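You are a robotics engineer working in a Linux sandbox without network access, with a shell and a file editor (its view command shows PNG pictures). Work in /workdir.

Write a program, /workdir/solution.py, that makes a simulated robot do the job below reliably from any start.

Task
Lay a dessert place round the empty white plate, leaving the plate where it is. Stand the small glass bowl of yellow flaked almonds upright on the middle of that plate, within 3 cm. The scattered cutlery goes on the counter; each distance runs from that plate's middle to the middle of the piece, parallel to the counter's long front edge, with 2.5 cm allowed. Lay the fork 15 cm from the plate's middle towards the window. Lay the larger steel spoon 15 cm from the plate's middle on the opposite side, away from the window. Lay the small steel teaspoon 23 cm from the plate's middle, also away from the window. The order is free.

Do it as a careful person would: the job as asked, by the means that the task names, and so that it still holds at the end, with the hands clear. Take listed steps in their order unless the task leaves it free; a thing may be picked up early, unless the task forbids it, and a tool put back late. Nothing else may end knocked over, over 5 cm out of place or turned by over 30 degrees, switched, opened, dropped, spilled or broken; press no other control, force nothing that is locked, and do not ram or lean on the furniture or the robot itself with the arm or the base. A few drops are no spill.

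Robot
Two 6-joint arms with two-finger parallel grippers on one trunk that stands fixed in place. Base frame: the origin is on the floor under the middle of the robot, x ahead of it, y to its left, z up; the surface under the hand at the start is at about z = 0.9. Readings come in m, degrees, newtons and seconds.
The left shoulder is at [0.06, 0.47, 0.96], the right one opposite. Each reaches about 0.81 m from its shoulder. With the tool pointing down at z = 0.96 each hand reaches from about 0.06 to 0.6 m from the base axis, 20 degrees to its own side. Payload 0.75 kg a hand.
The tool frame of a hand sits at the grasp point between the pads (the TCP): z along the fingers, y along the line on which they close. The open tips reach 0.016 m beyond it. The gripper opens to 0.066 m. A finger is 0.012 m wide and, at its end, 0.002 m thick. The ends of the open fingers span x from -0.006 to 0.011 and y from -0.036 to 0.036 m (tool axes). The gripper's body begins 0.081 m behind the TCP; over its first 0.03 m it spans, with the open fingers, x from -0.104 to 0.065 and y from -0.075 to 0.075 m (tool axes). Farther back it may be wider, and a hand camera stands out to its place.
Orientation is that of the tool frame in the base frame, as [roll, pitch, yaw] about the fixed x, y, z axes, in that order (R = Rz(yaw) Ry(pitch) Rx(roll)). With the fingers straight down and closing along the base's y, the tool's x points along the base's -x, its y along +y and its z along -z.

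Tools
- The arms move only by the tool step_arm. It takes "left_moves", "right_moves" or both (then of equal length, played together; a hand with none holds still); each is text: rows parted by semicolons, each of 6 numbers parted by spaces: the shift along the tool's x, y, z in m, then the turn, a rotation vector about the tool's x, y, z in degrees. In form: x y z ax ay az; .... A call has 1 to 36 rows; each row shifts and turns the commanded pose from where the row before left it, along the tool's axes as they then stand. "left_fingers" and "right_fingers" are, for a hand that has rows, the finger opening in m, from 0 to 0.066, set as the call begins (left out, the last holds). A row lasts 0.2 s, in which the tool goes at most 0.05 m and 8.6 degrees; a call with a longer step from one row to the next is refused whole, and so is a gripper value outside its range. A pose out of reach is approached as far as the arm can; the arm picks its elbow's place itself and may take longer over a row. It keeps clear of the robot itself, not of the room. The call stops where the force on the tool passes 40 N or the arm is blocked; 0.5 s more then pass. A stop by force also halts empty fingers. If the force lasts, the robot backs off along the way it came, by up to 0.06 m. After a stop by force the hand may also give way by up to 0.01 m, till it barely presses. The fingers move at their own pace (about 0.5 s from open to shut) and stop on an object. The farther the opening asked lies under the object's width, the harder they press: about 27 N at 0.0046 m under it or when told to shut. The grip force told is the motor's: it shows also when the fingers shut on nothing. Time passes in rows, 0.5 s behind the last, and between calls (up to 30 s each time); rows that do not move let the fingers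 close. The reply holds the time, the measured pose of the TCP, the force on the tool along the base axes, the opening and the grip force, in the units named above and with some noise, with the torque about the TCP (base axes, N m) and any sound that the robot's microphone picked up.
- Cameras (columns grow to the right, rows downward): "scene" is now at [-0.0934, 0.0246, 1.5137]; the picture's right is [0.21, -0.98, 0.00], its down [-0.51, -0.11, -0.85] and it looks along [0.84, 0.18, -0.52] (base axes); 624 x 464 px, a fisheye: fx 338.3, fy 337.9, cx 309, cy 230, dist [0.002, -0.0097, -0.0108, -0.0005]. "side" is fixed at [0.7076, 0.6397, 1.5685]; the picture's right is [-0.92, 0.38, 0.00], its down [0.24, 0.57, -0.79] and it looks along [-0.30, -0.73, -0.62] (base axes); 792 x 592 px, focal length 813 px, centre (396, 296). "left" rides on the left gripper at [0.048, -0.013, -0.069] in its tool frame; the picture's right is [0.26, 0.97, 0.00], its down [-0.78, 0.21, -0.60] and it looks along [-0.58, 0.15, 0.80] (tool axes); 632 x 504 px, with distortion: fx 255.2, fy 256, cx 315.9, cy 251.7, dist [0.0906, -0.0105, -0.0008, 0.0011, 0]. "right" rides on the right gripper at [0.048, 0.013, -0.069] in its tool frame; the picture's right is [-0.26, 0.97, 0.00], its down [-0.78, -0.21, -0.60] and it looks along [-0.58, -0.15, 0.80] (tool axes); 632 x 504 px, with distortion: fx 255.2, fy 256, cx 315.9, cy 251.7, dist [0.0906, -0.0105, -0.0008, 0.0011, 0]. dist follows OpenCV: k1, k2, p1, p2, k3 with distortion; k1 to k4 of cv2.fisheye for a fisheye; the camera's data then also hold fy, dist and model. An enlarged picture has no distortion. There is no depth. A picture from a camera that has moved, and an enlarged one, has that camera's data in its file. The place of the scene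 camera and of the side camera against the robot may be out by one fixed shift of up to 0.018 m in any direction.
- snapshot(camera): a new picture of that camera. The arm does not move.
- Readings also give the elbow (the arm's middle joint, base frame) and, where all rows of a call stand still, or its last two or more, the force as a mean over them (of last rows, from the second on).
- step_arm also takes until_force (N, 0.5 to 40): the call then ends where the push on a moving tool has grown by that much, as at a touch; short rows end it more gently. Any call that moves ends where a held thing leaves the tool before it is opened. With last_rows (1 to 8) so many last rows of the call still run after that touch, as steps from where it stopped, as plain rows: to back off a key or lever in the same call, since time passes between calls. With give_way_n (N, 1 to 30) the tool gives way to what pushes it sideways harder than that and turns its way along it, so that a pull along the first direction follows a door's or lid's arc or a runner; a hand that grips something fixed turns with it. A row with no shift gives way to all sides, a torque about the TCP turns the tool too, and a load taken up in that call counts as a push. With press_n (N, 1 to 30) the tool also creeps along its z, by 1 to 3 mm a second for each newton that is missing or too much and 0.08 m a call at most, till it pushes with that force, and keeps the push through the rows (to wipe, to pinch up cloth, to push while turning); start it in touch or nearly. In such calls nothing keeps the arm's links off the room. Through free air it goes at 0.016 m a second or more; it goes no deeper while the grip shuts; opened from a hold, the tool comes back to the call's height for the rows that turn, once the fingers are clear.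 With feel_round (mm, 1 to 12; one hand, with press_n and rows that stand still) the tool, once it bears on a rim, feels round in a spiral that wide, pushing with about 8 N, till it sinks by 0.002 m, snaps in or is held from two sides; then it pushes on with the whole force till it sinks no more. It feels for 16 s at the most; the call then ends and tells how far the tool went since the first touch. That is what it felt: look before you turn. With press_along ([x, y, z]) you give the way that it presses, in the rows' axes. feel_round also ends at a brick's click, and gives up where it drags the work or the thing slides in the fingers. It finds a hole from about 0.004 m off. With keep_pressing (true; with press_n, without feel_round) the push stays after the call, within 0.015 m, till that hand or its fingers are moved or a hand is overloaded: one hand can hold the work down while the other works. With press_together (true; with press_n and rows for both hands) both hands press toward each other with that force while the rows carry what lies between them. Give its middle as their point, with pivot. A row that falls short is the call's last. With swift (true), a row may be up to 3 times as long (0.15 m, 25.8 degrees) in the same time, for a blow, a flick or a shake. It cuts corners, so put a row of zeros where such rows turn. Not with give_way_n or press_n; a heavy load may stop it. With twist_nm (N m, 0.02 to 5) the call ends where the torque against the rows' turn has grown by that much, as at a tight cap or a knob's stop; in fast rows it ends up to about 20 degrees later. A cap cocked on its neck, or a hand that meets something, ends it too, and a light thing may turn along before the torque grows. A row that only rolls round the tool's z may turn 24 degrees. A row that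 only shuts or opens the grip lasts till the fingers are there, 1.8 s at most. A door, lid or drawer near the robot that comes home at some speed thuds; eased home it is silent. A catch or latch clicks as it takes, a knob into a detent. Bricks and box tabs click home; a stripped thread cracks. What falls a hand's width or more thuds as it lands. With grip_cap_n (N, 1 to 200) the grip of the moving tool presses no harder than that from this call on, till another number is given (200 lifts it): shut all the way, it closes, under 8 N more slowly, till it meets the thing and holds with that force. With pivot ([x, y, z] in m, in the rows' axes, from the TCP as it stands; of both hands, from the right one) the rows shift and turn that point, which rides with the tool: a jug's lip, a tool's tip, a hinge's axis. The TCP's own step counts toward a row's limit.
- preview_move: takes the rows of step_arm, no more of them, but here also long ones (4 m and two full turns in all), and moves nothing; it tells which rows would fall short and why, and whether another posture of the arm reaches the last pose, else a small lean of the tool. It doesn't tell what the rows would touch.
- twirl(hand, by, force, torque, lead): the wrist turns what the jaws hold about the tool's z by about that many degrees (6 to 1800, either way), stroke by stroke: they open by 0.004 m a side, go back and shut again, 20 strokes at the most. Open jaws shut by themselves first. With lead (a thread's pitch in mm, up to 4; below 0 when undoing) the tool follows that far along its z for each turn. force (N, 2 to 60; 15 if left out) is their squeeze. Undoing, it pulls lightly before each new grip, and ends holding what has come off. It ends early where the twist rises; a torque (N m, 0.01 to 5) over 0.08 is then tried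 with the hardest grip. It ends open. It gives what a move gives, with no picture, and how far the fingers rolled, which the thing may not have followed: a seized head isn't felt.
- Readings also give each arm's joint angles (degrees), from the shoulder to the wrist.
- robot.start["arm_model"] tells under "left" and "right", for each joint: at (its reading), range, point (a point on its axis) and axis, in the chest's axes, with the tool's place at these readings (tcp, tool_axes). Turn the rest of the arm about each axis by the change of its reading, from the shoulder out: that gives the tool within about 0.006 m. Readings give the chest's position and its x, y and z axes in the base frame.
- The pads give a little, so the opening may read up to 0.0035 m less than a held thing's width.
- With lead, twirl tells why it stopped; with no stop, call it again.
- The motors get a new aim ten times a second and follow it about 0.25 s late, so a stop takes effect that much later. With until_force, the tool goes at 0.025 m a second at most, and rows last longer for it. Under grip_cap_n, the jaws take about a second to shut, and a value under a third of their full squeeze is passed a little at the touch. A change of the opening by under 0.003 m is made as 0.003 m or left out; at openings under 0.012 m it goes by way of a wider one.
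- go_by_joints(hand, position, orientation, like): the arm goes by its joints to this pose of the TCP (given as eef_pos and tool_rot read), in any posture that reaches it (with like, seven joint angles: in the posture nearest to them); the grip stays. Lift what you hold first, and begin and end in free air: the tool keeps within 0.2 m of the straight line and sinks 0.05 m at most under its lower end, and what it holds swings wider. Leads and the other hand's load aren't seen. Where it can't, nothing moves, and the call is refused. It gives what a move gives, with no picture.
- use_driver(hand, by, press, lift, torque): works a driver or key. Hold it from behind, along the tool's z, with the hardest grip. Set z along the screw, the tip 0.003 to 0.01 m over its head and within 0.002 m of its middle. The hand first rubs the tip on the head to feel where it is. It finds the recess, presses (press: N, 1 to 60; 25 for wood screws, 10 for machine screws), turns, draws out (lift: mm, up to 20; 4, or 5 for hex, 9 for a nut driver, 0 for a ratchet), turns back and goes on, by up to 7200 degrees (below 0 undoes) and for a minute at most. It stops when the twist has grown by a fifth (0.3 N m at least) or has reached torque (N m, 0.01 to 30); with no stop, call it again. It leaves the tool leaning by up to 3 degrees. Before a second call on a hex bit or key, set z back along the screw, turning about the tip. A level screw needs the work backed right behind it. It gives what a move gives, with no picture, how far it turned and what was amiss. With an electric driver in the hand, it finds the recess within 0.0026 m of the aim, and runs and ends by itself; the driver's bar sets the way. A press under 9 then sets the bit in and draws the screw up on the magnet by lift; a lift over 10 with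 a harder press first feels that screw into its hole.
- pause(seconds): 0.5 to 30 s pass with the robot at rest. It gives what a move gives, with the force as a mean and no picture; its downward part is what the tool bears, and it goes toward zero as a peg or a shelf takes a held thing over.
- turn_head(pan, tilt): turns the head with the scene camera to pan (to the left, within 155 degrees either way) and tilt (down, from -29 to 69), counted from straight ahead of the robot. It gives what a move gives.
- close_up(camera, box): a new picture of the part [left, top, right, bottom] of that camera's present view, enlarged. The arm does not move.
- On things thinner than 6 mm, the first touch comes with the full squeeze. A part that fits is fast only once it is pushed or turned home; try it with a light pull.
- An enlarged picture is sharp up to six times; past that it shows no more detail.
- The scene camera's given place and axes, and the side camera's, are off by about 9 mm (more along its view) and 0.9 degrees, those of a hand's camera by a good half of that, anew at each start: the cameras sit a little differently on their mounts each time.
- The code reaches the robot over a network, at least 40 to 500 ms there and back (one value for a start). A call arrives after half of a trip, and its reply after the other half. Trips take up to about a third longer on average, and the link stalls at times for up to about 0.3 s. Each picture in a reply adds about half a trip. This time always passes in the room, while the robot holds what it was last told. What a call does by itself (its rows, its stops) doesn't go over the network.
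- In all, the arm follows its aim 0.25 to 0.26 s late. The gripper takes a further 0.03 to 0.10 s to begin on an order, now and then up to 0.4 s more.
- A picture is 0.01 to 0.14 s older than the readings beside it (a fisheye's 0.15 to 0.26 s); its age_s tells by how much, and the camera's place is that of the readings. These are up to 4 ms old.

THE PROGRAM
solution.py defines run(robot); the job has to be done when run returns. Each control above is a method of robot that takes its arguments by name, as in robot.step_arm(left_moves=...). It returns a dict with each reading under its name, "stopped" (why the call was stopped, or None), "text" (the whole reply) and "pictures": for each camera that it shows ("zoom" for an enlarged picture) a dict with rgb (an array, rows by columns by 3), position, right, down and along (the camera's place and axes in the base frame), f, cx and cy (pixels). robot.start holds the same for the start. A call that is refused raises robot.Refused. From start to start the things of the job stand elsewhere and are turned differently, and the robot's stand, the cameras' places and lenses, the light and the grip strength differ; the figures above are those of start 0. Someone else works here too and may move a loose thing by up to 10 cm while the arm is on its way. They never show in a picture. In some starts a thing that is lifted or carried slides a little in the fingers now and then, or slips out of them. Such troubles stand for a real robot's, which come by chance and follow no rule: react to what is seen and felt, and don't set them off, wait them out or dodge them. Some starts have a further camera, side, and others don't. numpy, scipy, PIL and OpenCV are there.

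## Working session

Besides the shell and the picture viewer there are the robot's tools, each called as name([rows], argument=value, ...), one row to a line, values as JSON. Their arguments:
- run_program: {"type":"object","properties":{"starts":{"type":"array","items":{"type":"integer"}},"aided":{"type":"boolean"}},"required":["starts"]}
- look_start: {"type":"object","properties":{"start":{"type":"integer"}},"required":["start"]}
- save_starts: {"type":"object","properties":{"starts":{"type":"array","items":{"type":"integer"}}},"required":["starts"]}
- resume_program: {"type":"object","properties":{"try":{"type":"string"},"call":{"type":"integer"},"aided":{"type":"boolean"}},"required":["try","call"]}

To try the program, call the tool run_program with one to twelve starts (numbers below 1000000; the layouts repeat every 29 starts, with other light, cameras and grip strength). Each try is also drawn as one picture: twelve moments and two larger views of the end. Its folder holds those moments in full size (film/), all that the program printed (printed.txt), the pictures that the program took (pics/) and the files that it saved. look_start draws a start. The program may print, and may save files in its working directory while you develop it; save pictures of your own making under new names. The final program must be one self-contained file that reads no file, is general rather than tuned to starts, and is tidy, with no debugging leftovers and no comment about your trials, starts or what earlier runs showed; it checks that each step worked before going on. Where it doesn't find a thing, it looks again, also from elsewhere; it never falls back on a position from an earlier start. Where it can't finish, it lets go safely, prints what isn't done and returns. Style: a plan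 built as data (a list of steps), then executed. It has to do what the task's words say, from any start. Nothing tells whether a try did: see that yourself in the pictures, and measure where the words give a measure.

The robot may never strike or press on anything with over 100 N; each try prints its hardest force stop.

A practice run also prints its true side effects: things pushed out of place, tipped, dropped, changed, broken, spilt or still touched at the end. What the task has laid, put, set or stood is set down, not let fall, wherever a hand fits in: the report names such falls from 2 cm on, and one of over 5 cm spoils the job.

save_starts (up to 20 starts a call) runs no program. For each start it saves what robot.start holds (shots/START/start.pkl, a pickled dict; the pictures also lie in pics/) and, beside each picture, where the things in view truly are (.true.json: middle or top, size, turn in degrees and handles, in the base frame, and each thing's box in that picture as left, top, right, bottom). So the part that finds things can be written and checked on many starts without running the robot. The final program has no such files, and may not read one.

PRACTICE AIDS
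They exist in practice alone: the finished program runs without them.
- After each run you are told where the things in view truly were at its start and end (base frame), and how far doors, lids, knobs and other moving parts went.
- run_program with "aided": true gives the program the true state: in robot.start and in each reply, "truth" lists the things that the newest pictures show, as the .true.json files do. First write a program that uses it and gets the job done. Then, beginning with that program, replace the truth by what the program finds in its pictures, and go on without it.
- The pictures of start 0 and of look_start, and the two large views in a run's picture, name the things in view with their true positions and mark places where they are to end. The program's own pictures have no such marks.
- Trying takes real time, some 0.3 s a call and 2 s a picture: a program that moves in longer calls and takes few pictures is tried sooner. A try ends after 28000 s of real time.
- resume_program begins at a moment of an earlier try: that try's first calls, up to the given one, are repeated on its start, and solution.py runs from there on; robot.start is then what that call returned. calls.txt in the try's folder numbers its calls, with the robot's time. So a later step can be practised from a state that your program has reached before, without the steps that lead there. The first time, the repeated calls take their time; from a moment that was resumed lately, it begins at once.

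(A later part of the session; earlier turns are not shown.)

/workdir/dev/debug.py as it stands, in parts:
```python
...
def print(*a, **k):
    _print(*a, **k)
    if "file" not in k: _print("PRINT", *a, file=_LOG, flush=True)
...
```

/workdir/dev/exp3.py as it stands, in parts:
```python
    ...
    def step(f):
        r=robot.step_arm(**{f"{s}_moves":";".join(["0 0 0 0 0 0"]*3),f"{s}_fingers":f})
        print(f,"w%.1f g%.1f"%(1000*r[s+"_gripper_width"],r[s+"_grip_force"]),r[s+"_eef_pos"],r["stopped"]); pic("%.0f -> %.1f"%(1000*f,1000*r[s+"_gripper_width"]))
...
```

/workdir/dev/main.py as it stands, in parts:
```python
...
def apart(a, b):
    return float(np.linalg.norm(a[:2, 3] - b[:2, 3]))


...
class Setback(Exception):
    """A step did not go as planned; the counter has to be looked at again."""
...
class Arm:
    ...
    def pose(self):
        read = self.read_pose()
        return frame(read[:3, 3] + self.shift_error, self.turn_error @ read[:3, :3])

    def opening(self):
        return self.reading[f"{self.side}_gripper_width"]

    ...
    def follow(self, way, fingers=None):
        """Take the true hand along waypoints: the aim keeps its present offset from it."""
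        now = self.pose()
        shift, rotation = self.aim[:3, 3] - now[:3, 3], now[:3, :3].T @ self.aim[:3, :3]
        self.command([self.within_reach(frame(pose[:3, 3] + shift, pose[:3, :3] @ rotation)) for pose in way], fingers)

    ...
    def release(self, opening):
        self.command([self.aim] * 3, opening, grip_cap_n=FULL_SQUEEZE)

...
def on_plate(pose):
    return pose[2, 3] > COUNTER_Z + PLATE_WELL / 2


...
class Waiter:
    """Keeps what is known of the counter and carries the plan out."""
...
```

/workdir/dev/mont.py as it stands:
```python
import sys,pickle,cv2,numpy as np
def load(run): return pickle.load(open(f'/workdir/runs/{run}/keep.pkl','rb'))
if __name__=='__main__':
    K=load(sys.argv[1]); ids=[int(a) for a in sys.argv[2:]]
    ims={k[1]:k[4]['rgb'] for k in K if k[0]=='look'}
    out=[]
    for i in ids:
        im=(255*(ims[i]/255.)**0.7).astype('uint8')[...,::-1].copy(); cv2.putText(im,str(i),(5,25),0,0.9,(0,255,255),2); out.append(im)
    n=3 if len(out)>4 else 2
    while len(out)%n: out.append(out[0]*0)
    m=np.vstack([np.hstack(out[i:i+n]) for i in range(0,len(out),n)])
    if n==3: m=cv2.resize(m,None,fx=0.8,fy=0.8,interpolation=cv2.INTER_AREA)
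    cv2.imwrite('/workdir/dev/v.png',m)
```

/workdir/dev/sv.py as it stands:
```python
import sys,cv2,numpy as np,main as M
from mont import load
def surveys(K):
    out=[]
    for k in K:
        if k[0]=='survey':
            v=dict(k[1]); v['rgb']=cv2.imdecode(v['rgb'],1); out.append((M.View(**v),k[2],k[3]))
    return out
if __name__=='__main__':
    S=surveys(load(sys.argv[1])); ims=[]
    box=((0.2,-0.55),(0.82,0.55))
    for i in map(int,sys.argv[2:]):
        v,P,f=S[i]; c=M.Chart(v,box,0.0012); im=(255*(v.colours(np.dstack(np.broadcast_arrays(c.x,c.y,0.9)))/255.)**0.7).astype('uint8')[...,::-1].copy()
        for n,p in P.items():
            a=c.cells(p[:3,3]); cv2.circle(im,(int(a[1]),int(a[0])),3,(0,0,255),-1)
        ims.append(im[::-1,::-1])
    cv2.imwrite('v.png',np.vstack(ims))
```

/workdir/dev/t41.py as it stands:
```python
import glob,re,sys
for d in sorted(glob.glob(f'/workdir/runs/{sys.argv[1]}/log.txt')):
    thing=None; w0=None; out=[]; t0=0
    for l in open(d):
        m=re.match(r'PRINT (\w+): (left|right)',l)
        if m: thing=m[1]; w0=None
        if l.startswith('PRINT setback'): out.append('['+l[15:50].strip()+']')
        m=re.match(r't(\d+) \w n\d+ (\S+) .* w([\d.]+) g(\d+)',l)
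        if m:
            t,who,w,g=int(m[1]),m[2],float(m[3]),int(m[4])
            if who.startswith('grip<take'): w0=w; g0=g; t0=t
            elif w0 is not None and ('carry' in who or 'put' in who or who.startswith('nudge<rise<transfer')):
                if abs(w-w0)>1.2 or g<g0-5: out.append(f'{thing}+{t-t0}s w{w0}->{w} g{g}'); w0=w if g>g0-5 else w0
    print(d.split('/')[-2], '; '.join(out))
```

run_program(starts=[87,88,89,90,91,92,93,94,95,96])

```text
start 87: the program ran to its end; ended at 407 s after 339 calls; force stops 0; side effects: none; picture: runs/024_start87/film.png
truly, at the start (base frame, m): smoked glass bowl middle [0.689, -0.208, 0.926], turned -90.0 degrees; side plate middle [0.539, 0.091, 0.91], turned -90.0 degrees; fork middle [0.298, 0.214, 0.911], turned -75.0 degrees; kitchen counter top [0.685, -0.4, 0.9], turned -90.0 degrees; spoon middle [0.299, -0.004, 0.909], turned 70.0 degrees; teaspoon middle [0.31, -0.285, 0.907], turned -30.0 degrees; whisk middle [0.575, -0.73, 0.927], turned 86.0 degrees; wooden spoon middle [0.517, -0.97, 0.908], turned 92.0 degrees; fluted glass bowl middle [0.7, -0.575, 0.928], turned -83.0 degrees
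truly, at the end (base frame, m): smoked glass bowl middle [0.547, 0.08, 0.933], turned -40.0 degrees; side plate middle [0.539, 0.091, 0.91], turned -90.0 degrees; fork middle [0.54, 0.239, 0.911], turned 1.0 degrees; kitchen counter top [0.685, -0.4, 0.9], turned -90.0 degrees; spoon middle [0.539, -0.056, 0.909], turned 1.0 degrees; teaspoon middle [0.539, -0.137, 0.907], turned 0.0 degrees; top counter drawer middle [0.482, -0.4, 0.771], slid to 0.0 (shut 0.0, open 0.475); fluted glass bowl middle [0.659, -0.443, 0.928], turned -90.0 degrees
truly, parts that move: top counter drawer slides from 0 (shut) to 475 (open) mm: 0 at the start, 0 to 0 on the way, 0 at the end; baking cupboard door turns from 0 (shut) to 108 (open) degrees: 0 at the start, 0 to 0 on the way, 0 at the end; second counter drawer slides from 0 (shut) to 475 (open) mm: 0 at the start, 0 to 0 on the way, 0 at the end
bowl: right hand, to x 0.375, y -0.105
bowl: left hand, to x 0.541, y 0.091
fork: left hand, to x 0.541, y 0.241
setback: the fork is not where it was
fork: left hand, to x 0.541, y 0.241
spoon: right hand, to x 0.539, y -0.059
teaspoon: right hand, to x 0.539, y -0.139
done: the place is laid

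start 88: the program ran to its end; ended at 355 s after 307 calls; force stops 0; side effects: none; picture: runs/024_start88/film.png
truly, at the start (base frame, m): smoked glass bowl middle [0.689, -0.208, 0.926], turned -90.0 degrees; side plate middle [0.547, 0.1, 0.91], turned -90.0 degrees; fork middle [0.305, 0.177, 0.911], turned -75.0 degrees; kitchen counter top [0.685, -0.4, 0.9], turned -90.0 degrees; spoon middle [0.318, -0.15, 0.909], turned 70.0 degrees; teaspoon middle [0.545, -0.321, 0.907], turned -30.0 degrees; whisk middle [0.575, -0.73, 0.927], turned 86.0 degrees; wooden spoon middle [0.517, -0.97, 0.908], turned 92.0 degrees
truly, at the end (base frame, m): smoked glass bowl middle [0.552, 0.101, 0.933], turned 50.0 degrees; side plate middle [0.547, 0.1, 0.91], turned -90.0 degrees; fork middle [0.547, 0.249, 0.911], turned 0.0 degrees; kitchen counter top [0.685, -0.4, 0.9], turned -90.0 degrees; spoon middle [0.555, -0.048, 0.909], turned 0.0 degrees; teaspoon middle [0.551, -0.129, 0.907], turned 0.0 degrees; fluted glass bowl middle [0.659, -0.443, 0.928], turned -90.0 degrees; top counter drawer middle [0.482, -0.4, 0.771], slid to 0.0 (shut 0.0, open 0.475)
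truly, parts that move: top counter drawer slides from 0 (shut) to 475 (open) mm: 0 at the start, 0 to 0 on the way, 0 at the end; baking cupboard door turns from 0 (shut) to 108 (open) degrees: 0 at the start, 0 to 0 on the way, 0 at the end; second counter drawer slides from 0 (shut) to 475 (open) mm: 0 at the start, 0 to 0 on the way, 0 at the end
fork: left hand, to x 0.556, y 0.247
bowl: right hand, to x 0.375, y 0.035
bowl: left hand, to x 0.555, y 0.097
teaspoon: right hand, to x 0.554, y -0.133
spoon: right hand, to x 0.554, y -0.053
done: the place is laid

start 89: the program ran to its end; ended at 510 s after 414 calls; force stops 0; side effects: none; picture: runs/024_start89/film.png
truly, at the start (base frame, m): smoked glass bowl middle [0.739, -0.259, 0.926], turned -90.0 degrees; side plate middle [0.593, 0.067, 0.91], turned -90.0 degrees; fork middle [0.372, 0.167, 0.911], turned -75.0 degrees; kitchen counter top [0.735, -0.45, 0.9], turned -90.0 degrees; spoon middle [0.358, -0.195, 0.909], turned 70.0 degrees; teaspoon middle [0.512, -0.312, 0.907], turned -30.0 degrees; whisk middle [0.625, -0.78, 0.927], turned 86.0 degrees; wooden spoon middle [0.567, -1.02, 0.908], turned 92.0 degrees
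truly, at the end (base frame, m): smoked glass bowl middle [0.603, 0.058, 0.933], turned -78.0 degrees; side plate middle [0.593, 0.067, 0.91], turned -90.0 degrees; fork middle [0.591, 0.218, 0.911], turned 0.0 degrees; kitchen counter top [0.735, -0.45, 0.9], turned -90.0 degrees; spoon middle [0.596, -0.077, 0.909], turned 3.0 degrees; teaspoon middle [0.596, -0.163, 0.907], turned -1.0 degrees
truly, parts that move: top counter drawer slides from 0 (shut) to 475 (open) mm: 0 at the start, 0 to 0 on the way, 0 at the end; baking cupboard door turns from 0 (shut) to 108 (open) degrees: 0 at the start, 0 to 0 on the way, 0 at the end; second counter drawer slides from 0 (shut) to 475 (open) mm: 0 at the start, 0 to 0 on the way, 0 at the end
bowl: right hand, to x 0.340, y -0.000
bowl: left hand, to x 0.592, y 0.064
setback: the left arm stopped: stopped in row 2 (left hand): the held thing left the tool; the commanded pose is now the measured one
bowl: left hand, to x 0.592, y 0.064
fork: left hand, to x 0.593, y 0.214
setback: the fork is not where it was
fork: left hand, to x 0.593, y 0.214
setback: the left arm stopped: stopped in row 1 (left hand): the held thing left the tool; the commanded pose is now the measured one
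fork: left hand, to x 0.593, y 0.214
spoon: right hand, to x 0.592, y -0.086
teaspoon: right hand, to x 0.591, y -0.166
done: the place is laid

start 90: the program ran to its end; ended at 637 s after 396 calls; force stops 0; side effects: none; picture: runs/024_start90/film.png
truly, at the start (base frame, m): smoked glass bowl middle [0.689, -0.108, 0.926], turned -90.0 degrees; side plate middle [0.548, 0.263, 0.91], turned -90.0 degrees; fork middle [0.354, 0.292, 0.911], turned -75.0 degrees; kitchen counter top [0.685, -0.3, 0.9], turned -90.0 degrees; spoon middle [0.317, 0.036, 0.909], turned 70.0 degrees; teaspoon middle [0.497, -0.237, 0.907], turned -30.0 degrees; whisk middle [0.575, -0.63, 0.927], turned 86.0 degrees; wooden spoon middle [0.517, -0.87, 0.908], turned 92.0 degrees; hob heat dial middle [0.669, -0.88, 0.937], turned to 210.0 degrees (shut 210.0, open 0.0); fluted glass bowl middle [0.7, -0.475, 0.928], turned -83.0 degrees
truly, at the end (base frame, m): smoked glass bowl middle [0.55, 0.264, 0.933], turned -50.0 degrees; side plate middle [0.548, 0.263, 0.91], turned -90.0 degrees; fork middle [0.548, 0.416, 0.911], turned 0.0 degrees; kitchen counter top [0.685, -0.3, 0.9], turned -90.0 degrees; spoon middle [0.55, 0.11, 0.909], turned -2.0 degrees; teaspoon middle [0.55, 0.032, 0.907], turned 1.0 degrees; whisk middle [0.575, -0.63, 0.927], turned 86.0 degrees
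truly, parts that move: hob heat dial turns from 210 (shut) to 0 (open) degrees: 210 at the start, 210 to 210 on the way, 210 at the end; baking cupboard door turns from 0 (shut) to 108 (open) degrees: 0 at the start, 0 to 0 on the way, 0 at the end; top counter drawer slides from 0 (shut) to 475 (open) mm: 0 at the start, 0 to 0 on the way, 0 at the end; second counter drawer slides from 0 (shut) to 475 (open) mm: 0 at the start, 0 to 0 on the way, 0 at the end
fork: left hand, to x 0.551, y 0.414
setback: the fork is not where it was
fork: left hand, to x 0.551, y 0.414
spoon: left hand, to x 0.550, y 0.114
teaspoon: right hand, to x 0.410, y -0.105
teaspoon: left hand, to x 0.549, y 0.034
bowl: right hand, to x 0.375, y 0.140
bowl: left hand, to x 0.550, y 0.264
done: the place is laid

start 91: the program ran to its end; ended at 458 s after 340 calls; force stops 0; side effects: none; picture: runs/024_start91/film.png
truly, at the start (base frame, m): smoked glass bowl middle [0.689, -0.258, 0.926], turned -90.0 degrees; side plate middle [0.59, 0.146, 0.91], turned -90.0 degrees; fork middle [0.331, 0.143, 0.911], turned -75.0 degrees; kitchen counter top [0.685, -0.45, 0.9], turned -90.0 degrees; spoon middle [0.456, -0.199, 0.909], turned 70.0 degrees; teaspoon middle [0.325, -0.325, 0.907], turned -30.0 degrees; whisk middle [0.575, -0.78, 0.927], turned 86.0 degrees; wooden spoon middle [0.517, -1.02, 0.908], turned 92.0 degrees; fluted glass bowl middle [0.7, -0.625, 0.928], turned -83.0 degrees
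truly, at the end (base frame, m): smoked glass bowl middle [0.595, 0.143, 0.933], turned 29.0 degrees; side plate middle [0.59, 0.146, 0.91], turned -90.0 degrees; fork middle [0.591, 0.296, 0.911], turned 0.0 degrees; kitchen counter top [0.685, -0.45, 0.9], turned -90.0 degrees; spoon middle [0.593, 0.001, 0.909], turned -1.0 degrees; teaspoon middle [0.592, -0.082, 0.907], turned 1.0 degrees; top counter drawer middle [0.482, -0.45, 0.771], slid to 0.0 (shut 0.0, open 0.475); fluted glass bowl middle [0.659, -0.493, 0.928], turned -90.0 degrees
truly, parts that move: top counter drawer slides from 0 (shut) to 475 (open) mm: 0 at the start, 0 to 0 on the way, 0 at the end; baking cupboard door turns from 0 (shut) to 108 (open) degrees: 0 at the start, 0 to 0 on the way, 0 at the end; second counter drawer slides from 0 (shut) to 475 (open) mm: 0 at the start, 0 to 0 on the way, 0 at the end
bowl: right hand, to x 0.410, y -0.035
bowl: left hand, to x 0.593, y 0.148
fork: left hand, to x 0.593, y 0.298
teaspoon: right hand, to x 0.593, y -0.082
setback: the teaspoon is not where it was
teaspoon: right hand, to x 0.592, y -0.082
spoon: right hand, to x 0.592, y -0.002
done: the place is laid

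start 92: the program ran to its end; ended at 378 s after 303 calls; force stops 0; side effects: none; picture: runs/024_start92/film.png
truly, at the start (base frame, m): smoked glass bowl middle [0.689, -0.209, 0.926], turned -90.0 degrees; side plate middle [0.502, 0.113, 0.91], turned -90.0 degrees; fork middle [0.346, 0.16, 0.911], turned -75.0 degrees; kitchen counter top [0.685, -0.4, 0.9], turned -90.0 degrees; spoon middle [0.463, -0.116, 0.909], turned 70.0 degrees; teaspoon middle [0.427, -0.294, 0.907], turned -30.0 degrees; whisk middle [0.575, -0.73, 0.927], turned 86.0 degrees; wooden spoon middle [0.517, -0.97, 0.908], turned 92.0 degrees; fluted glass bowl middle [0.7, -0.575, 0.928], turned -83.0 degrees
truly, at the end (base frame, m): smoked glass bowl middle [0.501, 0.115, 0.933], turned 18.0 degrees; side plate middle [0.502, 0.113, 0.91], turned -90.0 degrees; fork middle [0.505, 0.262, 0.911], turned 0.0 degrees; kitchen counter top [0.685, -0.4, 0.9], turned -90.0 degrees; spoon middle [0.504, -0.039, 0.909], turned -2.0 degrees; teaspoon middle [0.502, -0.119, 0.907], turned 1.0 degrees; top counter drawer middle [0.482, -0.4, 0.771], slid to 0.0 (shut 0.0, open 0.475); fluted glass bowl middle [0.659, -0.444, 0.928], turned -90.0 degrees
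truly, parts that move: top counter drawer slides from 0 (shut) to 475 (open) mm: 0 at the start, 0 to 0 on the way, 0 at the end; baking cupboard door turns from 0 (shut) to 108 (open) degrees: 0 at the start, 0 to 0 on the way, 0 at the end; second counter drawer slides from 0 (shut) to 475 (open) mm: 0 at the start, 0 to 0 on the way, 0 at the end
bowl: right hand, to x 0.340, y -0.070
bowl: left hand, to x 0.501, y 0.111
fork: left hand, to x 0.501, y 0.261
spoon: right hand, to x 0.502, y -0.039
teaspoon: right hand, to x 0.502, y -0.119
done: the place is laid

start 93: the program ran to its end; ended at 436 s after 358 calls; force stops 0; side effects: none; picture: runs/024_start93/film.png
truly, at the start (base frame, m): smoked glass bowl middle [0.689, -0.309, 0.926], turned -90.0 degrees; side plate middle [0.564, 0.045, 0.91], turned -90.0 degrees; fork middle [0.269, 0.176, 0.911], turned -75.0 degrees; kitchen counter top [0.685, -0.5, 0.9], turned -90.0 degrees; spoon middle [0.292, -0.08, 0.909], turned 70.0 degrees; teaspoon middle [0.546, -0.295, 0.907], turned -30.0 degrees; whisk middle [0.575, -0.83, 0.927], turned 86.0 degrees; wooden spoon middle [0.517, -1.07, 0.908], turned 92.0 degrees; fluted glass bowl middle [0.7, -0.675, 0.928], turned -83.0 degrees
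truly, at the end (base frame, m): smoked glass bowl middle [0.578, 0.038, 0.933], turned 10.0 degrees; side plate middle [0.564, 0.045, 0.91], turned -90.0 degrees; fork middle [0.566, 0.193, 0.911], turned 0.0 degrees; kitchen counter top [0.685, -0.5, 0.9], turned -90.0 degrees; spoon middle [0.564, -0.102, 0.909], turned 0.0 degrees; teaspoon middle [0.565, -0.183, 0.907], turned 0.0 degrees; top counter drawer middle [0.482, -0.5, 0.771], slid to 0.0 (shut 0.0, open 0.475); window handle middle [0.524, 0.678, 1.447], turned to 0.0 degrees (shut 0.0, open 90.0); banana middle [0.65, 0.52, 0.919], turned 0.0 degrees
truly, parts that move: window handle turns from 0 (shut) to 90 (open) degrees: 0 at the start, 0 to 0 on the way, 0 at the end; top counter drawer slides from 0 (shut) to 475 (open) mm: 0 at the start, 0 to 0 on the way, 0 at the end; baking cupboard door turns from 0 (shut) to 108 (open) degrees: 0 at the start, 0 to 0 on the way, 0 at the end
bowl: right hand, to x 0.410, y -0.070
bowl: left hand, to x 0.570, y 0.043
fork: left hand, to x 0.570, y 0.193
setback: the left arm stopped: stopped in row 2 (left hand): the held thing left the tool; the commanded pose is now the measured one
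fork: left hand, to x 0.570, y 0.193
spoon: right hand, to x 0.569, y -0.107
teaspoon: right hand, to x 0.568, y -0.187
setback: the right arm stopped: stopped in row 1 (right hand): the held thing left the tool; the commanded pose is now the measured one
teaspoon: right hand, to x 0.568, y -0.187
done: the place is laid

start 94: the program ran to its end; ended at 342 s after 286 calls; force stops 0; side effects: none; picture: runs/024_start94/film.png
truly, at the start (base frame, m): smoked glass bowl middle [0.689, -0.308, 0.926], turned -90.0 degrees; side plate middle [0.542, 0.036, 0.91], turned -90.0 degrees; fork middle [0.275, -0.057, 0.911], turned -75.0 degrees; kitchen counter top [0.685, -0.5, 0.9], turned -90.0 degrees; spoon middle [0.414, -0.182, 0.909], turned 70.0 degrees; teaspoon middle [0.441, -0.359, 0.907], turned -30.0 degrees; whisk middle [0.575, -0.83, 0.927], turned 86.0 degrees; wooden spoon middle [0.517, -1.07, 0.908], turned 92.0 degrees
truly, at the end (base frame, m): smoked glass bowl middle [0.556, 0.042, 0.933], turned 5.0 degrees; side plate middle [0.542, 0.036, 0.91], turned -90.0 degrees; fork middle [0.542, 0.186, 0.911], turned 1.0 degrees; kitchen counter top [0.685, -0.5, 0.9], turned -90.0 degrees; spoon middle [0.544, -0.112, 0.909], turned 2.0 degrees; teaspoon middle [0.545, -0.193, 0.907], turned 1.0 degrees; window handle middle [0.524, 0.679, 1.447], turned to 0.0 degrees (shut 0.0, open 90.0); banana middle [0.65, 0.52, 0.919], turned 0.0 degrees
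truly, parts that move: window handle turns from 0 (shut) to 90 (open) degrees: 0 at the start, 0 to 0 on the way, 0 at the end; top counter drawer slides from 0 (shut) to 475 (open) mm: 0 at the start, 0 to 0 on the way, 0 at the end; baking cupboard door turns from 0 (shut) to 108 (open) degrees: 0 at the start, 0 to 0 on the way, 0 at the end
bowl: right hand, to x 0.546, y 0.038
setback: the right arm stopped: stopped in row 2 (right hand): the held thing left the tool; the commanded pose is now the measured one
bowl: right hand, to x 0.546, y 0.038
fork: left hand, to x 0.546, y 0.188
spoon: right hand, to x 0.547, y -0.112
teaspoon: right hand, to x 0.547, y -0.192
done: the place is laid

start 95: the program ran to its end; ended at 355 s after 303 calls; force stops 0; side effects: none; picture: runs/024_start95/film.png
truly, at the start (base frame, m): smoked glass bowl middle [0.689, -0.209, 0.926], turned -90.0 degrees; side plate middle [0.567, 0.083, 0.91], turned -90.0 degrees; fork middle [0.365, 0.269, 0.911], turned -75.0 degrees; kitchen counter top [0.685, -0.4, 0.9], turned -90.0 degrees; spoon middle [0.374, -0.234, 0.909], turned 70.0 degrees; teaspoon middle [0.524, -0.235, 0.907], turned -30.0 degrees; whisk middle [0.575, -0.73, 0.927], turned 86.0 degrees; wooden spoon middle [0.517, -0.97, 0.908], turned 92.0 degrees
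truly, at the end (base frame, m): smoked glass bowl middle [0.576, 0.081, 0.933], turned -91.0 degrees; side plate middle [0.567, 0.083, 0.91], turned -90.0 degrees; fork middle [0.571, 0.234, 0.911], turned 0.0 degrees; kitchen counter top [0.685, -0.4, 0.9], turned -90.0 degrees; spoon middle [0.576, -0.066, 0.909], turned 0.0 degrees; teaspoon middle [0.57, -0.146, 0.907], turned 2.0 degrees; top counter drawer middle [0.482, -0.4, 0.771], slid to 0.0 (shut 0.0, open 0.475); fluted glass bowl middle [0.659, -0.444, 0.928], turned -90.0 degrees
truly, parts that move: top counter drawer slides from 0 (shut) to 475 (open) mm: 0 at the start, 0 to 0 on the way, 0 at the end; baking cupboard door turns from 0 (shut) to 108 (open) degrees: 0 at the start, 0 to 0 on the way, 0 at the end; second counter drawer slides from 0 (shut) to 475 (open) mm: 0 at the start, 0 to 0 on the way, 0 at the end
bowl: right hand, to x 0.410, y -0.000
bowl: left hand, to x 0.573, y 0.086
fork: left hand, to x 0.573, y 0.236
spoon: right hand, to x 0.574, y -0.064
teaspoon: right hand, to x 0.574, y -0.144
done: the place is laid

start 96: the program ran to its end; ended at 398 s after 325 calls; force stops 0; side effects: none; picture: runs/024_start96/film.png
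truly, at the start (base frame, m): smoked glass bowl middle [0.689, -0.308, 0.926], turned -90.0 degrees; side plate middle [0.563, 0.063, 0.91], turned -90.0 degrees; fork middle [0.343, 0.036, 0.911], turned -75.0 degrees; kitchen counter top [0.685, -0.5, 0.9], turned -90.0 degrees; spoon middle [0.306, -0.18, 0.909], turned 70.0 degrees; teaspoon middle [0.494, -0.477, 0.907], turned -30.0 degrees
truly, at the end (base frame, m): smoked glass bowl middle [0.569, 0.054, 0.933], turned -61.0 degrees; side plate middle [0.563, 0.063, 0.91], turned -90.0 degrees; fork middle [0.562, 0.214, 0.911], turned 0.0 degrees; kitchen counter top [0.685, -0.5, 0.9], turned -90.0 degrees; spoon middle [0.568, -0.083, 0.909], turned 1.0 degrees; teaspoon middle [0.565, -0.165, 0.907], turned -1.0 degrees; top counter drawer middle [0.482, -0.5, 0.771], slid to 0.0 (shut 0.0, open 0.475); window handle middle [0.524, 0.679, 1.447], turned to 0.0 degrees (shut 0.0, open 90.0)
truly, parts that move: top counter drawer slides from 0 (shut) to 475 (open) mm: 0 at the start, 0 to 0 on the way, 0 at the end; baking cupboard door turns from 0 (shut) to 108 (open) degrees: 0 at the start, 0 to 0 on the way, 0 at the end; window handle turns from 0 (shut) to 90 (open) degrees: 0 at the start, 0 to 0 on the way, 0 at the end
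fork: left hand, to x 0.561, y 0.215
bowl: right hand, to x 0.410, y -0.035
bowl: left hand, to x 0.561, y 0.065
spoon: right hand, to x 0.561, y -0.085
teaspoon: right hand, to x 0.561, y -0.165
done: the place is laid
```

```bash
cd /workdir/dev; python t41.py '024_*'; for s in 87 89 90 91 94; do echo == $s; grep -E "PRINT|SURVEY|stopped in|NEAR.*None|FAILED" ../runs/024_start$s/log.txt | grep -v "put<" | sed "s/'//g; s/\.0//g" | cut -c1-190 | grep -B3 -A1 -E "setback" ; done; cat t29.py | head -30
```

```text
024_start87 bowl+27s w3.8->5.0 g13; [the fork is not where it was]
024_start88 
024_start89 bowl+7s w3.7->0.0 g26; [the left arm stopped: stopped in ro]; [the fork is not where it was]; fork+6s w6.9->8.3 g0; fork+7s w6.9->0.0 g26; [the left arm stopped: stopped in ro]
024_start90 [the fork is not where it was]
024_start91 [the teaspoon is not where it was]
024_start92 
024_start93 fork+6s w6.8->0.0 g25; [the left arm stopped: stopped in ro]; teaspoon+6s w5.4->6.8 g0; teaspoon+7s w5.4->0.0 g26; [the right arm stopped: stopped in r]
024_start94 bowl+8s w4.3->0.0 g18; [the right arm stopped: stopped in r]
024_start95 
024_start96 
== 87
SURVEY {plate: [540, 91, 900, 0], bowl: [548, 81, 907, 0], fork: [299, 214, 900, -76], spoon: [298, -1, 900, 70], teaspoon: [308, -285, 900, -30]}
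PRINT fork: left hand, to x 0.541, y 0.241
   NEAR fork None
PRINT setback: the fork is not where it was
SURVEY {plate: [540, 91, 900, 0], bowl: [548, 81, 907, 0], fork: [345, 185, 900, -74], spoon: [298, -1, 900, 70], teaspoon: [308, -285, 900, -30]}
== 89
PRINT bowl: left hand, to x 0.592, y 064
   LOOK #11 close_in<take<transfer<execute FAILED shift [ 2.6 -2.9 -1.8] turn [ 3.1 -2.8 -2.1] true [274.2  16.5 982.9]  0.6s
t130 l n2 follow<carry<transfer<execute aim [354.9  30.  990.3] lag [0. 0. 0.] rotlag [0. 0. 0.] true [357.5  27.1 988.5] rot [  0.8 -33.8 -82.8] w0 g26 F[-0.3  1.6 -1.4] stopped in row 2 (l
PRINT setback: the left arm stopped: stopped in row 2 (left hand): the held thing left the tool; the commanded pose is now the measured one
SURVEY {plate: [592, 64, 900, 0], bowl: [420, 29, 900, 0], fork: [371, 166, 900, -76], spoon: [356, -194, 900, 70], teaspoon: [509, -312, 900, -30]}
--
SURVEY {plate: [592, 64, 900, 0], bowl: [600, 56, 907, 0], fork: [371, 166, 900, -76], spoon: [356, -194, 900, 70], teaspoon: [509, -312, 900, -30]}
PRINT fork: left hand, to x 0.593, y 0.214
   NEAR fork None
PRINT setback: the fork is not where it was
SURVEY {plate: [592, 64, 900, 0], bowl: [600, 56, 907, 0], fork: [410, 83, 900, -76], spoon: [356, -194, 900, 70], teaspoon: [509, -312, 900, -30]}
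PRINT fork: left hand, to x 0.593, y 0.214
t268 l n2 follow<carry<transfer<execute aim [414.8 116.8 971.9] lag [0. 0. 0.] rotlag [0. 0. 0.] true [414.3 115.  968.3] rot [ -8.4 -13.3 -63.1] w0 g26 F[-0.1 -0.9  1.5] stopped in row 1 (l
PRINT setback: the left arm stopped: stopped in row 1 (left hand): the held thing left the tool; the commanded pose is now the measured one
SURVEY {plate: [592, 64, 900, 0], bowl: [600, 56, 907, 0], fork: [415, 115, 900, -66], spoon: [356, -194, 900, 70], teaspoon: [509, -312, 900, -30]}
== 90
SURVEY {plate: [550, 264, 900, 0], bowl: [687, -108, 900, 0], fork: [356, 289, 900, -75], spoon: [317, 40, 900, 70], teaspoon: [496, -235, 900, -31]}
PRINT fork: left hand, to x 0.551, y 0.414
   NEAR fork None
PRINT setback: the fork is not where it was
SURVEY {plate: [550, 264, 900, 0], bowl: [687, -108, 900, 0], fork: [298, 288, 900, -73], spoon: [317, 40, 900, 70], teaspoon: [495, -234, 900, -31]}
== 91
SURVEY {plate: [592, 148, 900, 0], bowl: [596, 146, 907, 0], fork: [593, 297, 900, 0], spoon: [456, -195, 900, 70], teaspoon: [327, -324, 900, -31]}
PRINT teaspoon: right hand, to x 0.593, y -082
   NEAR teaspoon None
PRINT setback: the teaspoon is not where it was
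SURVEY {plate: [592, 148, 900, 0], bowl: [596, 146, 907, 0], fork: [593, 297, 900, 0], spoon: [456, -195, 900, 70], teaspoon: [341, -386, 900, -34]}
== 94
SURVEY {plate: [546, 38, 900, 0], bowl: [693, -307, 900, 0], fork: [277, -57, 900, -75], spoon: [418, -179, 900, 71], teaspoon: [445, -358, 900, -30]}
PRINT bowl: right hand, to x 0.546, y 038
t48 r n2 follow<carry<transfer<execute aim [ 629.5 -185.8  975.9] lag [0. 0. 0.] rotlag [0. 0. 0.] true [ 627.8 -182.8  981.4] rot [ -6.5 -38.3  49.7] w0 g18 F[7.9 3.5 3.9] stopped in row 2 
PRINT setback: the right arm stopped: stopped in row 2 (right hand): the held thing left the tool; the commanded pose is now the measured one
SURVEY {plate: [546, 38, 900, 0], bowl: [730, -280, 900, 0], fork: [277, -58, 900, -75], spoon: [417, -179, 900, 71], teaspoon: [445, -358, 900, -30]}
import sys,re,glob,numpy as np
for d in sorted(glob.glob('/workdir/runs/%s_start*'%sys.argv[1])):
    cur=None; zs=[]; z0=None; F=[]
    def flush():
        global zs,F
        if zs and (len(sys.argv)<3 or sys.argv[2] in cur): print(d.split('start')[-1],cur[:10],'|',' '.join(zs),'| F%.0f'%max(F),tk)
        zs=[];F=[]
    for l in open(d+'/log.txt'):
        if l.startswith('PRINT') and 'hand, to' in l: flush(); cur=l[6:].split(',')[0]; z0=None
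        if 'TAKEN' in l: tk=' '.join(l.split('error')[1].split('rot')[0].split())
        m=re.match(r't(\d+) (\w) n\d+ (\S+) .* true \[([^\]]*)\] rot \[([^\]]*)\] w([\d.-]+) g(\d+) F\[([^\]]*)\]',l)
        if m:
            z=float(m[4].split()[2]); F.append(np.linalg.norm([float(a) for a in m[8].split()]))
            if m[3].startswith('grip<take'): z0=z
            elif z0 and 'let_go' in m[3]: zs.append('L%.0f'%(z-z0)); z0=None
            elif z0 and 'sink' not in m[3]: zs.append(('r' if 'rise' in m[3] else 'p' if 'put' in m[3] else '')+'%.0f'%(z-z0))
    flush()
```

```bash
cd /workdir/dev; python sv.py 024_start94 0 1; python t29.py 024 bowl | cut -c1-200; sed -n 18,34p ../runs/024_start94/log.txt | cut -c1-220
```

```text
87 bowl: righ | r2 r29 34 29 30 31 29 30 28 28 27 27 26 27 L-10 | F31 [-0.2 -0.2 2.3] dz -2.0
87 bowl: left | r7 r29 35 31 34 33 34 35 48 43 35 35 35 L-5 | F27 [-1.9 -0.1 2.5] dz -1.8
88 bowl: righ | r-1 r29 32 34 28 29 29 27 34 37 36 35 36 39 41 43 28 23 L-3 | F34 [-2.3 2.3 1.2] dz 0.6
88 bowl: left | r10 r29 r35 41 41 45 38 37 37 38 34 L4 | F36 [-1. -1.3 3. ] dz -2.5
89 bowl: righ | r3 r26 r31 37 33 32 31 32 31 32 30 30 30 32 33 34 33 33 31 31 33 35 30 L-10 | F35 [0.8 0. 2.8] dz -2.6
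89 bowl: left | r12 r27 r32 37 38 41 L41 | F18 [-0.7 1. 1.4] dz -0.6
89 bowl: left | r10 r26 r32 40 47 43 36 35 34 35 34 L3 | F31 [-1.7 1.6 1.2] dz 0.2
90 bowl: righ | r3 r25 r36 38 36 35 34 35 34 33 31 31 31 32 46 32 27 27 26 26 L-8 | F39 [1. 1.8 4.2] dz -4.5
90 bowl: left | r15 r28 33 43 43 36 35 36 35 36 35 L3 | F27 [ 0.2 -0.1 3.5] dz -3.4
91 bowl: righ | r3 r29 35 29 30 32 37 37 36 36 35 35 33 32 27 L-5 | F31 [-1.1 0.7 1.4] dz -0.8
91 bowl: left | r3 r29 32 34 33 32 37 50 39 35 35 36 L3 | F28 [ 0.8 -0.7 1.4] dz -1.3
92 bowl: righ | r3 r26 r34 39 33 34 34 36 39 38 37 38 33 36 30 26 27 L-4 | F31 [-1.6 0.2 0.6] dz 0.2
92 bowl: left | r7 r31 34 34 35 40 52 40 38 34 36 L6 | F35 [ 1.2 -0. 2.9] dz -2.8
93 bowl: righ | r2 r33 37 35 33 31 32 30 28 28 33 36 26 25 25 L8 | F30 [-0. 2.4 1.5] dz -0.6
93 bowl: left | r2 r32 34 39 37 39 50 35 34 35 35 L1 | F29 [-1.9 1.2 1.7] dz -0.3
94 bowl: righ | r0 r30 34 33 28 29 35 L34 | F32 [-0.5 -0.9 3. ] dz -1.7
94 bowl: righ | r-1 r30 34 32 33 32 31 33 34 40 44 50 36 36 36 36 35 L0 | F36 [0.7 0. 2.8] dz -2.4
95 bowl: righ | r1 r31 37 32 31 31 31 29 31 35 38 34 35 36 35 42 38 L-4 | F31 [-1.1 0.3 2. ] dz -1.1
95 bowl: left | r7 r29 r35 37 37 36 36 43 48 37 35 L2 | F33 [-0.1 -1.4 5. ] dz -5.2
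96 bowl: righ | r2 r33 34 37 33 34 34 29 30 31 30 32 38 27 27 27 25 26 26 L0 | F32 [ 0.4 -0. 1. ] dz -0.9
96 bowl: left | r11 r30 r35 38 37 36 43 51 38 L4 | F32 [-0. 1.1 4. ] dz -4.1
t35 r n4 follow<go<take<transfer aim [ 665.3 -261.5  960.4] lag [-3.8 -1.3 -7.4] rotlag [-1.4  0.7  0.2] true [ 659.8 -259.8  958.5] rot [-11.1 -38.5  35.3] w40.0 g0 F[-22.6  -8.8  -1.5] 
t36 r n2 follow<go<settle<take aim [ 674.5 -261.1  950.5] lag [-2.2 -0.6 -6.8] rotlag [-1.6  0.5  0.3] true [ 670.6 -258.7  949.2] rot [-11.3 -38.5  35.1] w40.0 g0 F[-24.7 -11.9  -3.5] 
t40 r n6 grip<take<transfer<execute aim [ 674.5 -261.1  950.5] lag [-1.2 -1.7 -9.2] rotlag [-1.2  0.8  0.1] true [ 671.6 -259.8  946.8] rot [-11.  -38.3  34.9] w4.3 g11 F[-17.9  -7.8  -0.5] 
   TAKEN bowl error [-0.5 -0.9  3. ] dz -1.7 rot [-0.1  0.   0.2] w4.3
t41 r n3 nudge<rise<transfer<execute aim [ 674.5 -261.1  982.5] lag [ -0.8  -2.7 -41. ] rotlag [-2.4  3.3 -0.2] true [ 672.  -260.8  947. ] rot [-11.4 -38.4  34.7] w4.3 g12 F[ 8.2  2.9 -6. ] 
t42 r n3 nudge<rise<transfer<execute aim [ 674.5 -261.1 1014.3] lag [  0.1  -2.1 -42.5] rotlag [-2.3  3.7 -0.4] true [ 672.9 -260.2  977.3] rot [-11.2 -40.8  33.9] w4.3 g12 F[ -0.5  -0.5 -12. ] 
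t43 r n2 follow<carry<transfer<execute aim [ 672.2 -257.2 1014.3] lag [  1.3  -3.  -38.5] rotlag [-2.3  3.  -0.6] true [ 671.8 -257.2  981.3] rot [-11.2 -41.2  34.3] w4.3 g12 F[18.9  7.4 -3.9] 
t44 r n2 follow<carry<transfer<execute aim [ 664.6 -245.5 1010.4] lag [  2.4  -2.7 -36.2] rotlag [-2.   2.6 -0.6] true [ 665.3 -245.2  979.7] rot [-10.2 -40.7  36.8] w4.3 g12 F[28.7 13.4 -0.7] 
t45 r n2 follow<carry<transfer<execute aim [ 653.7 -229.  1008.2] lag [  1.6  -2.7 -38.5] rotlag [-2.4  2.9 -0.6] true [ 653.6 -228.7  975.2] rot [ -9.6 -39.   40.4] w4.3 g12 F[10.7  6.1 -5.4] 
t46 r n2 follow<carry<transfer<execute aim [ 641.7 -207.4 1010.7] lag [  1.2  -2.7 -40.1] rotlag [-2.6  2.9 -0.7] true [ 641.2 -207.1  976.1] rot [ -8.2 -38.6  44.5] w4.3 g12 F[18.7 10.  -3.6] 
t48 r n2 follow<carry<transfer<execute aim [ 629.5 -185.8  975.9] lag [0. 0. 0.] rotlag [0. 0. 0.] true [ 627.8 -182.8  981.4] rot [ -6.5 -38.3  49.7] w0.0 g18 F[7.9 3.5 3.9] stopped in row 2 (right hand): the held thing
t50 r n3 release<let_go<transfer<execute aim [ 629.5 -185.8  975.9] lag [ 0.   0.  -0.2] rotlag [0. 0. 0.] true [ 627.8 -182.8  981.2] rot [ -6.5 -38.3  49.7] w40.0 g0 F[7.1 3.6 3.3] 
t51 r n4 nudge<rise<let_go<transfer aim [ 629.5 -185.8 1020.9] lag [  0.3  -0.5 -24.4] rotlag [-1.1  2.  -0.1] true [ 628.1 -183.3 1002. ] rot [ -6.6 -40.1  49.3] w40.0 g0 F[-0.6 -1.7 -9.2] 
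t52 r n3 nudge<rise<let_go<transfer aim [ 629.5 -185.8 1045.1] lag [  0.8  -0.5 -23.4] rotlag [-1.2  1.9 -0.2] true [ 628.6 -183.3 1027.2] rot [ -6.7 -42.4  48.7] w40.0 g0 F[ 7.   2.1 -4.6] 
PRINT setback: the right arm stopped: stopped in row 2 (right hand): the held thing left the tool; the commanded pose is now the measured one
t56 r n17 follow<go<park<photograph aim [ 279.2 -469.5 1183.4] lag [ 0.4 -2.  -5.1] rotlag [ 0.9  0.1 -0.1] true [ 279.6 -471.5 1178.3] rot [ 0.6 -2.2 24.5] w65.9 g0 F[ 4.1  1.6 -5.1] 
t68 r n2 follow<go<park<find_places aim [ 279.6 -468.  1165.1] lag [-0.2 -2.7 -1.2] rotlag [ 0.9 -0.4 -0.1] true [ 279.4 -470.7 1163.9] rot [-0.2 -0.6 25.1] w65.9 g0 F[11.  -1.5 10.7] 
```

View /workdir/dev/v.png

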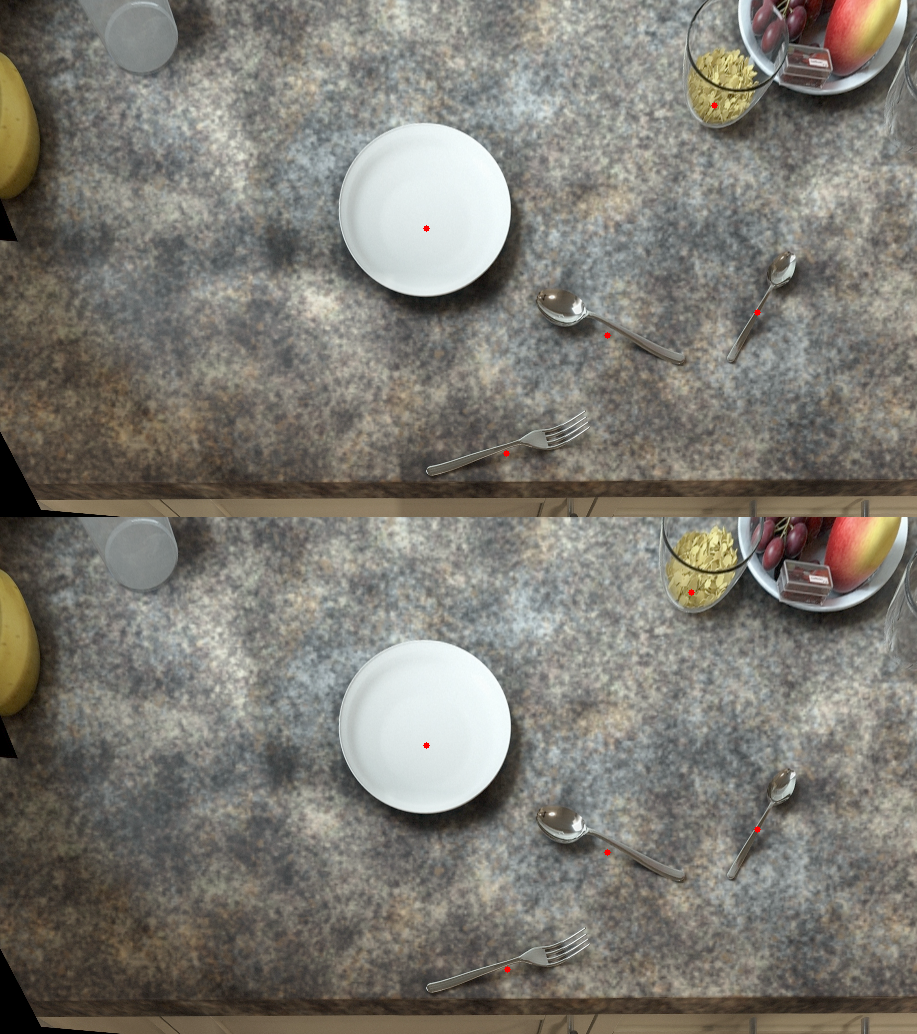

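```bash
cd /workdir; cat > dev/fault.py <<'E'

# ---- fault injection (dev only): let go once near the plate
_FAULT = {"done": False}
_carry = Waiter.carry
def _fc(self, step, hold, tool):
    arm = step.arm; follow = arm.follow
    def f(way, fingers=None):
        follow(way, fingers)
        d = apart(arm.pose() @ np.linalg.inv(hold), self.places["plate"])
        limit = [0.135, 0.115, 0.095, 0.075, 0.055][int(round(1000 * self.robot.start["right_eef_pos"][0] * 10)) % 5]
        if step.thing == "bowl" and on_plate(step.goal) and not _FAULT["done"] and d < limit:
            _FAULT["done"] = True
            print("FAULT at", round(d, 3), "height", round((arm.pose() @ np.linalg.inv(hold))[2, 3], 3))
            arm.release(0.014)
            raise Setback("fault")
    arm.follow = f
    try:
        return _carry(self, step, hold, tool)
    finally:
        del arm.follow
Waiter.carry = _fc
_pb = Waiter.put_back
def _pb2(self, step, hold, taken_at):
    if step.arm.opening() < 0.01: _pb(self, step, hold, taken_at)
Waiter.put_back = _pb2
E
cat dev/main.py dev/debug.py dev/fault.py > solution.py; python -m py_compile solution.py; rm -rf __pycache__
```

```text
(no output)
```

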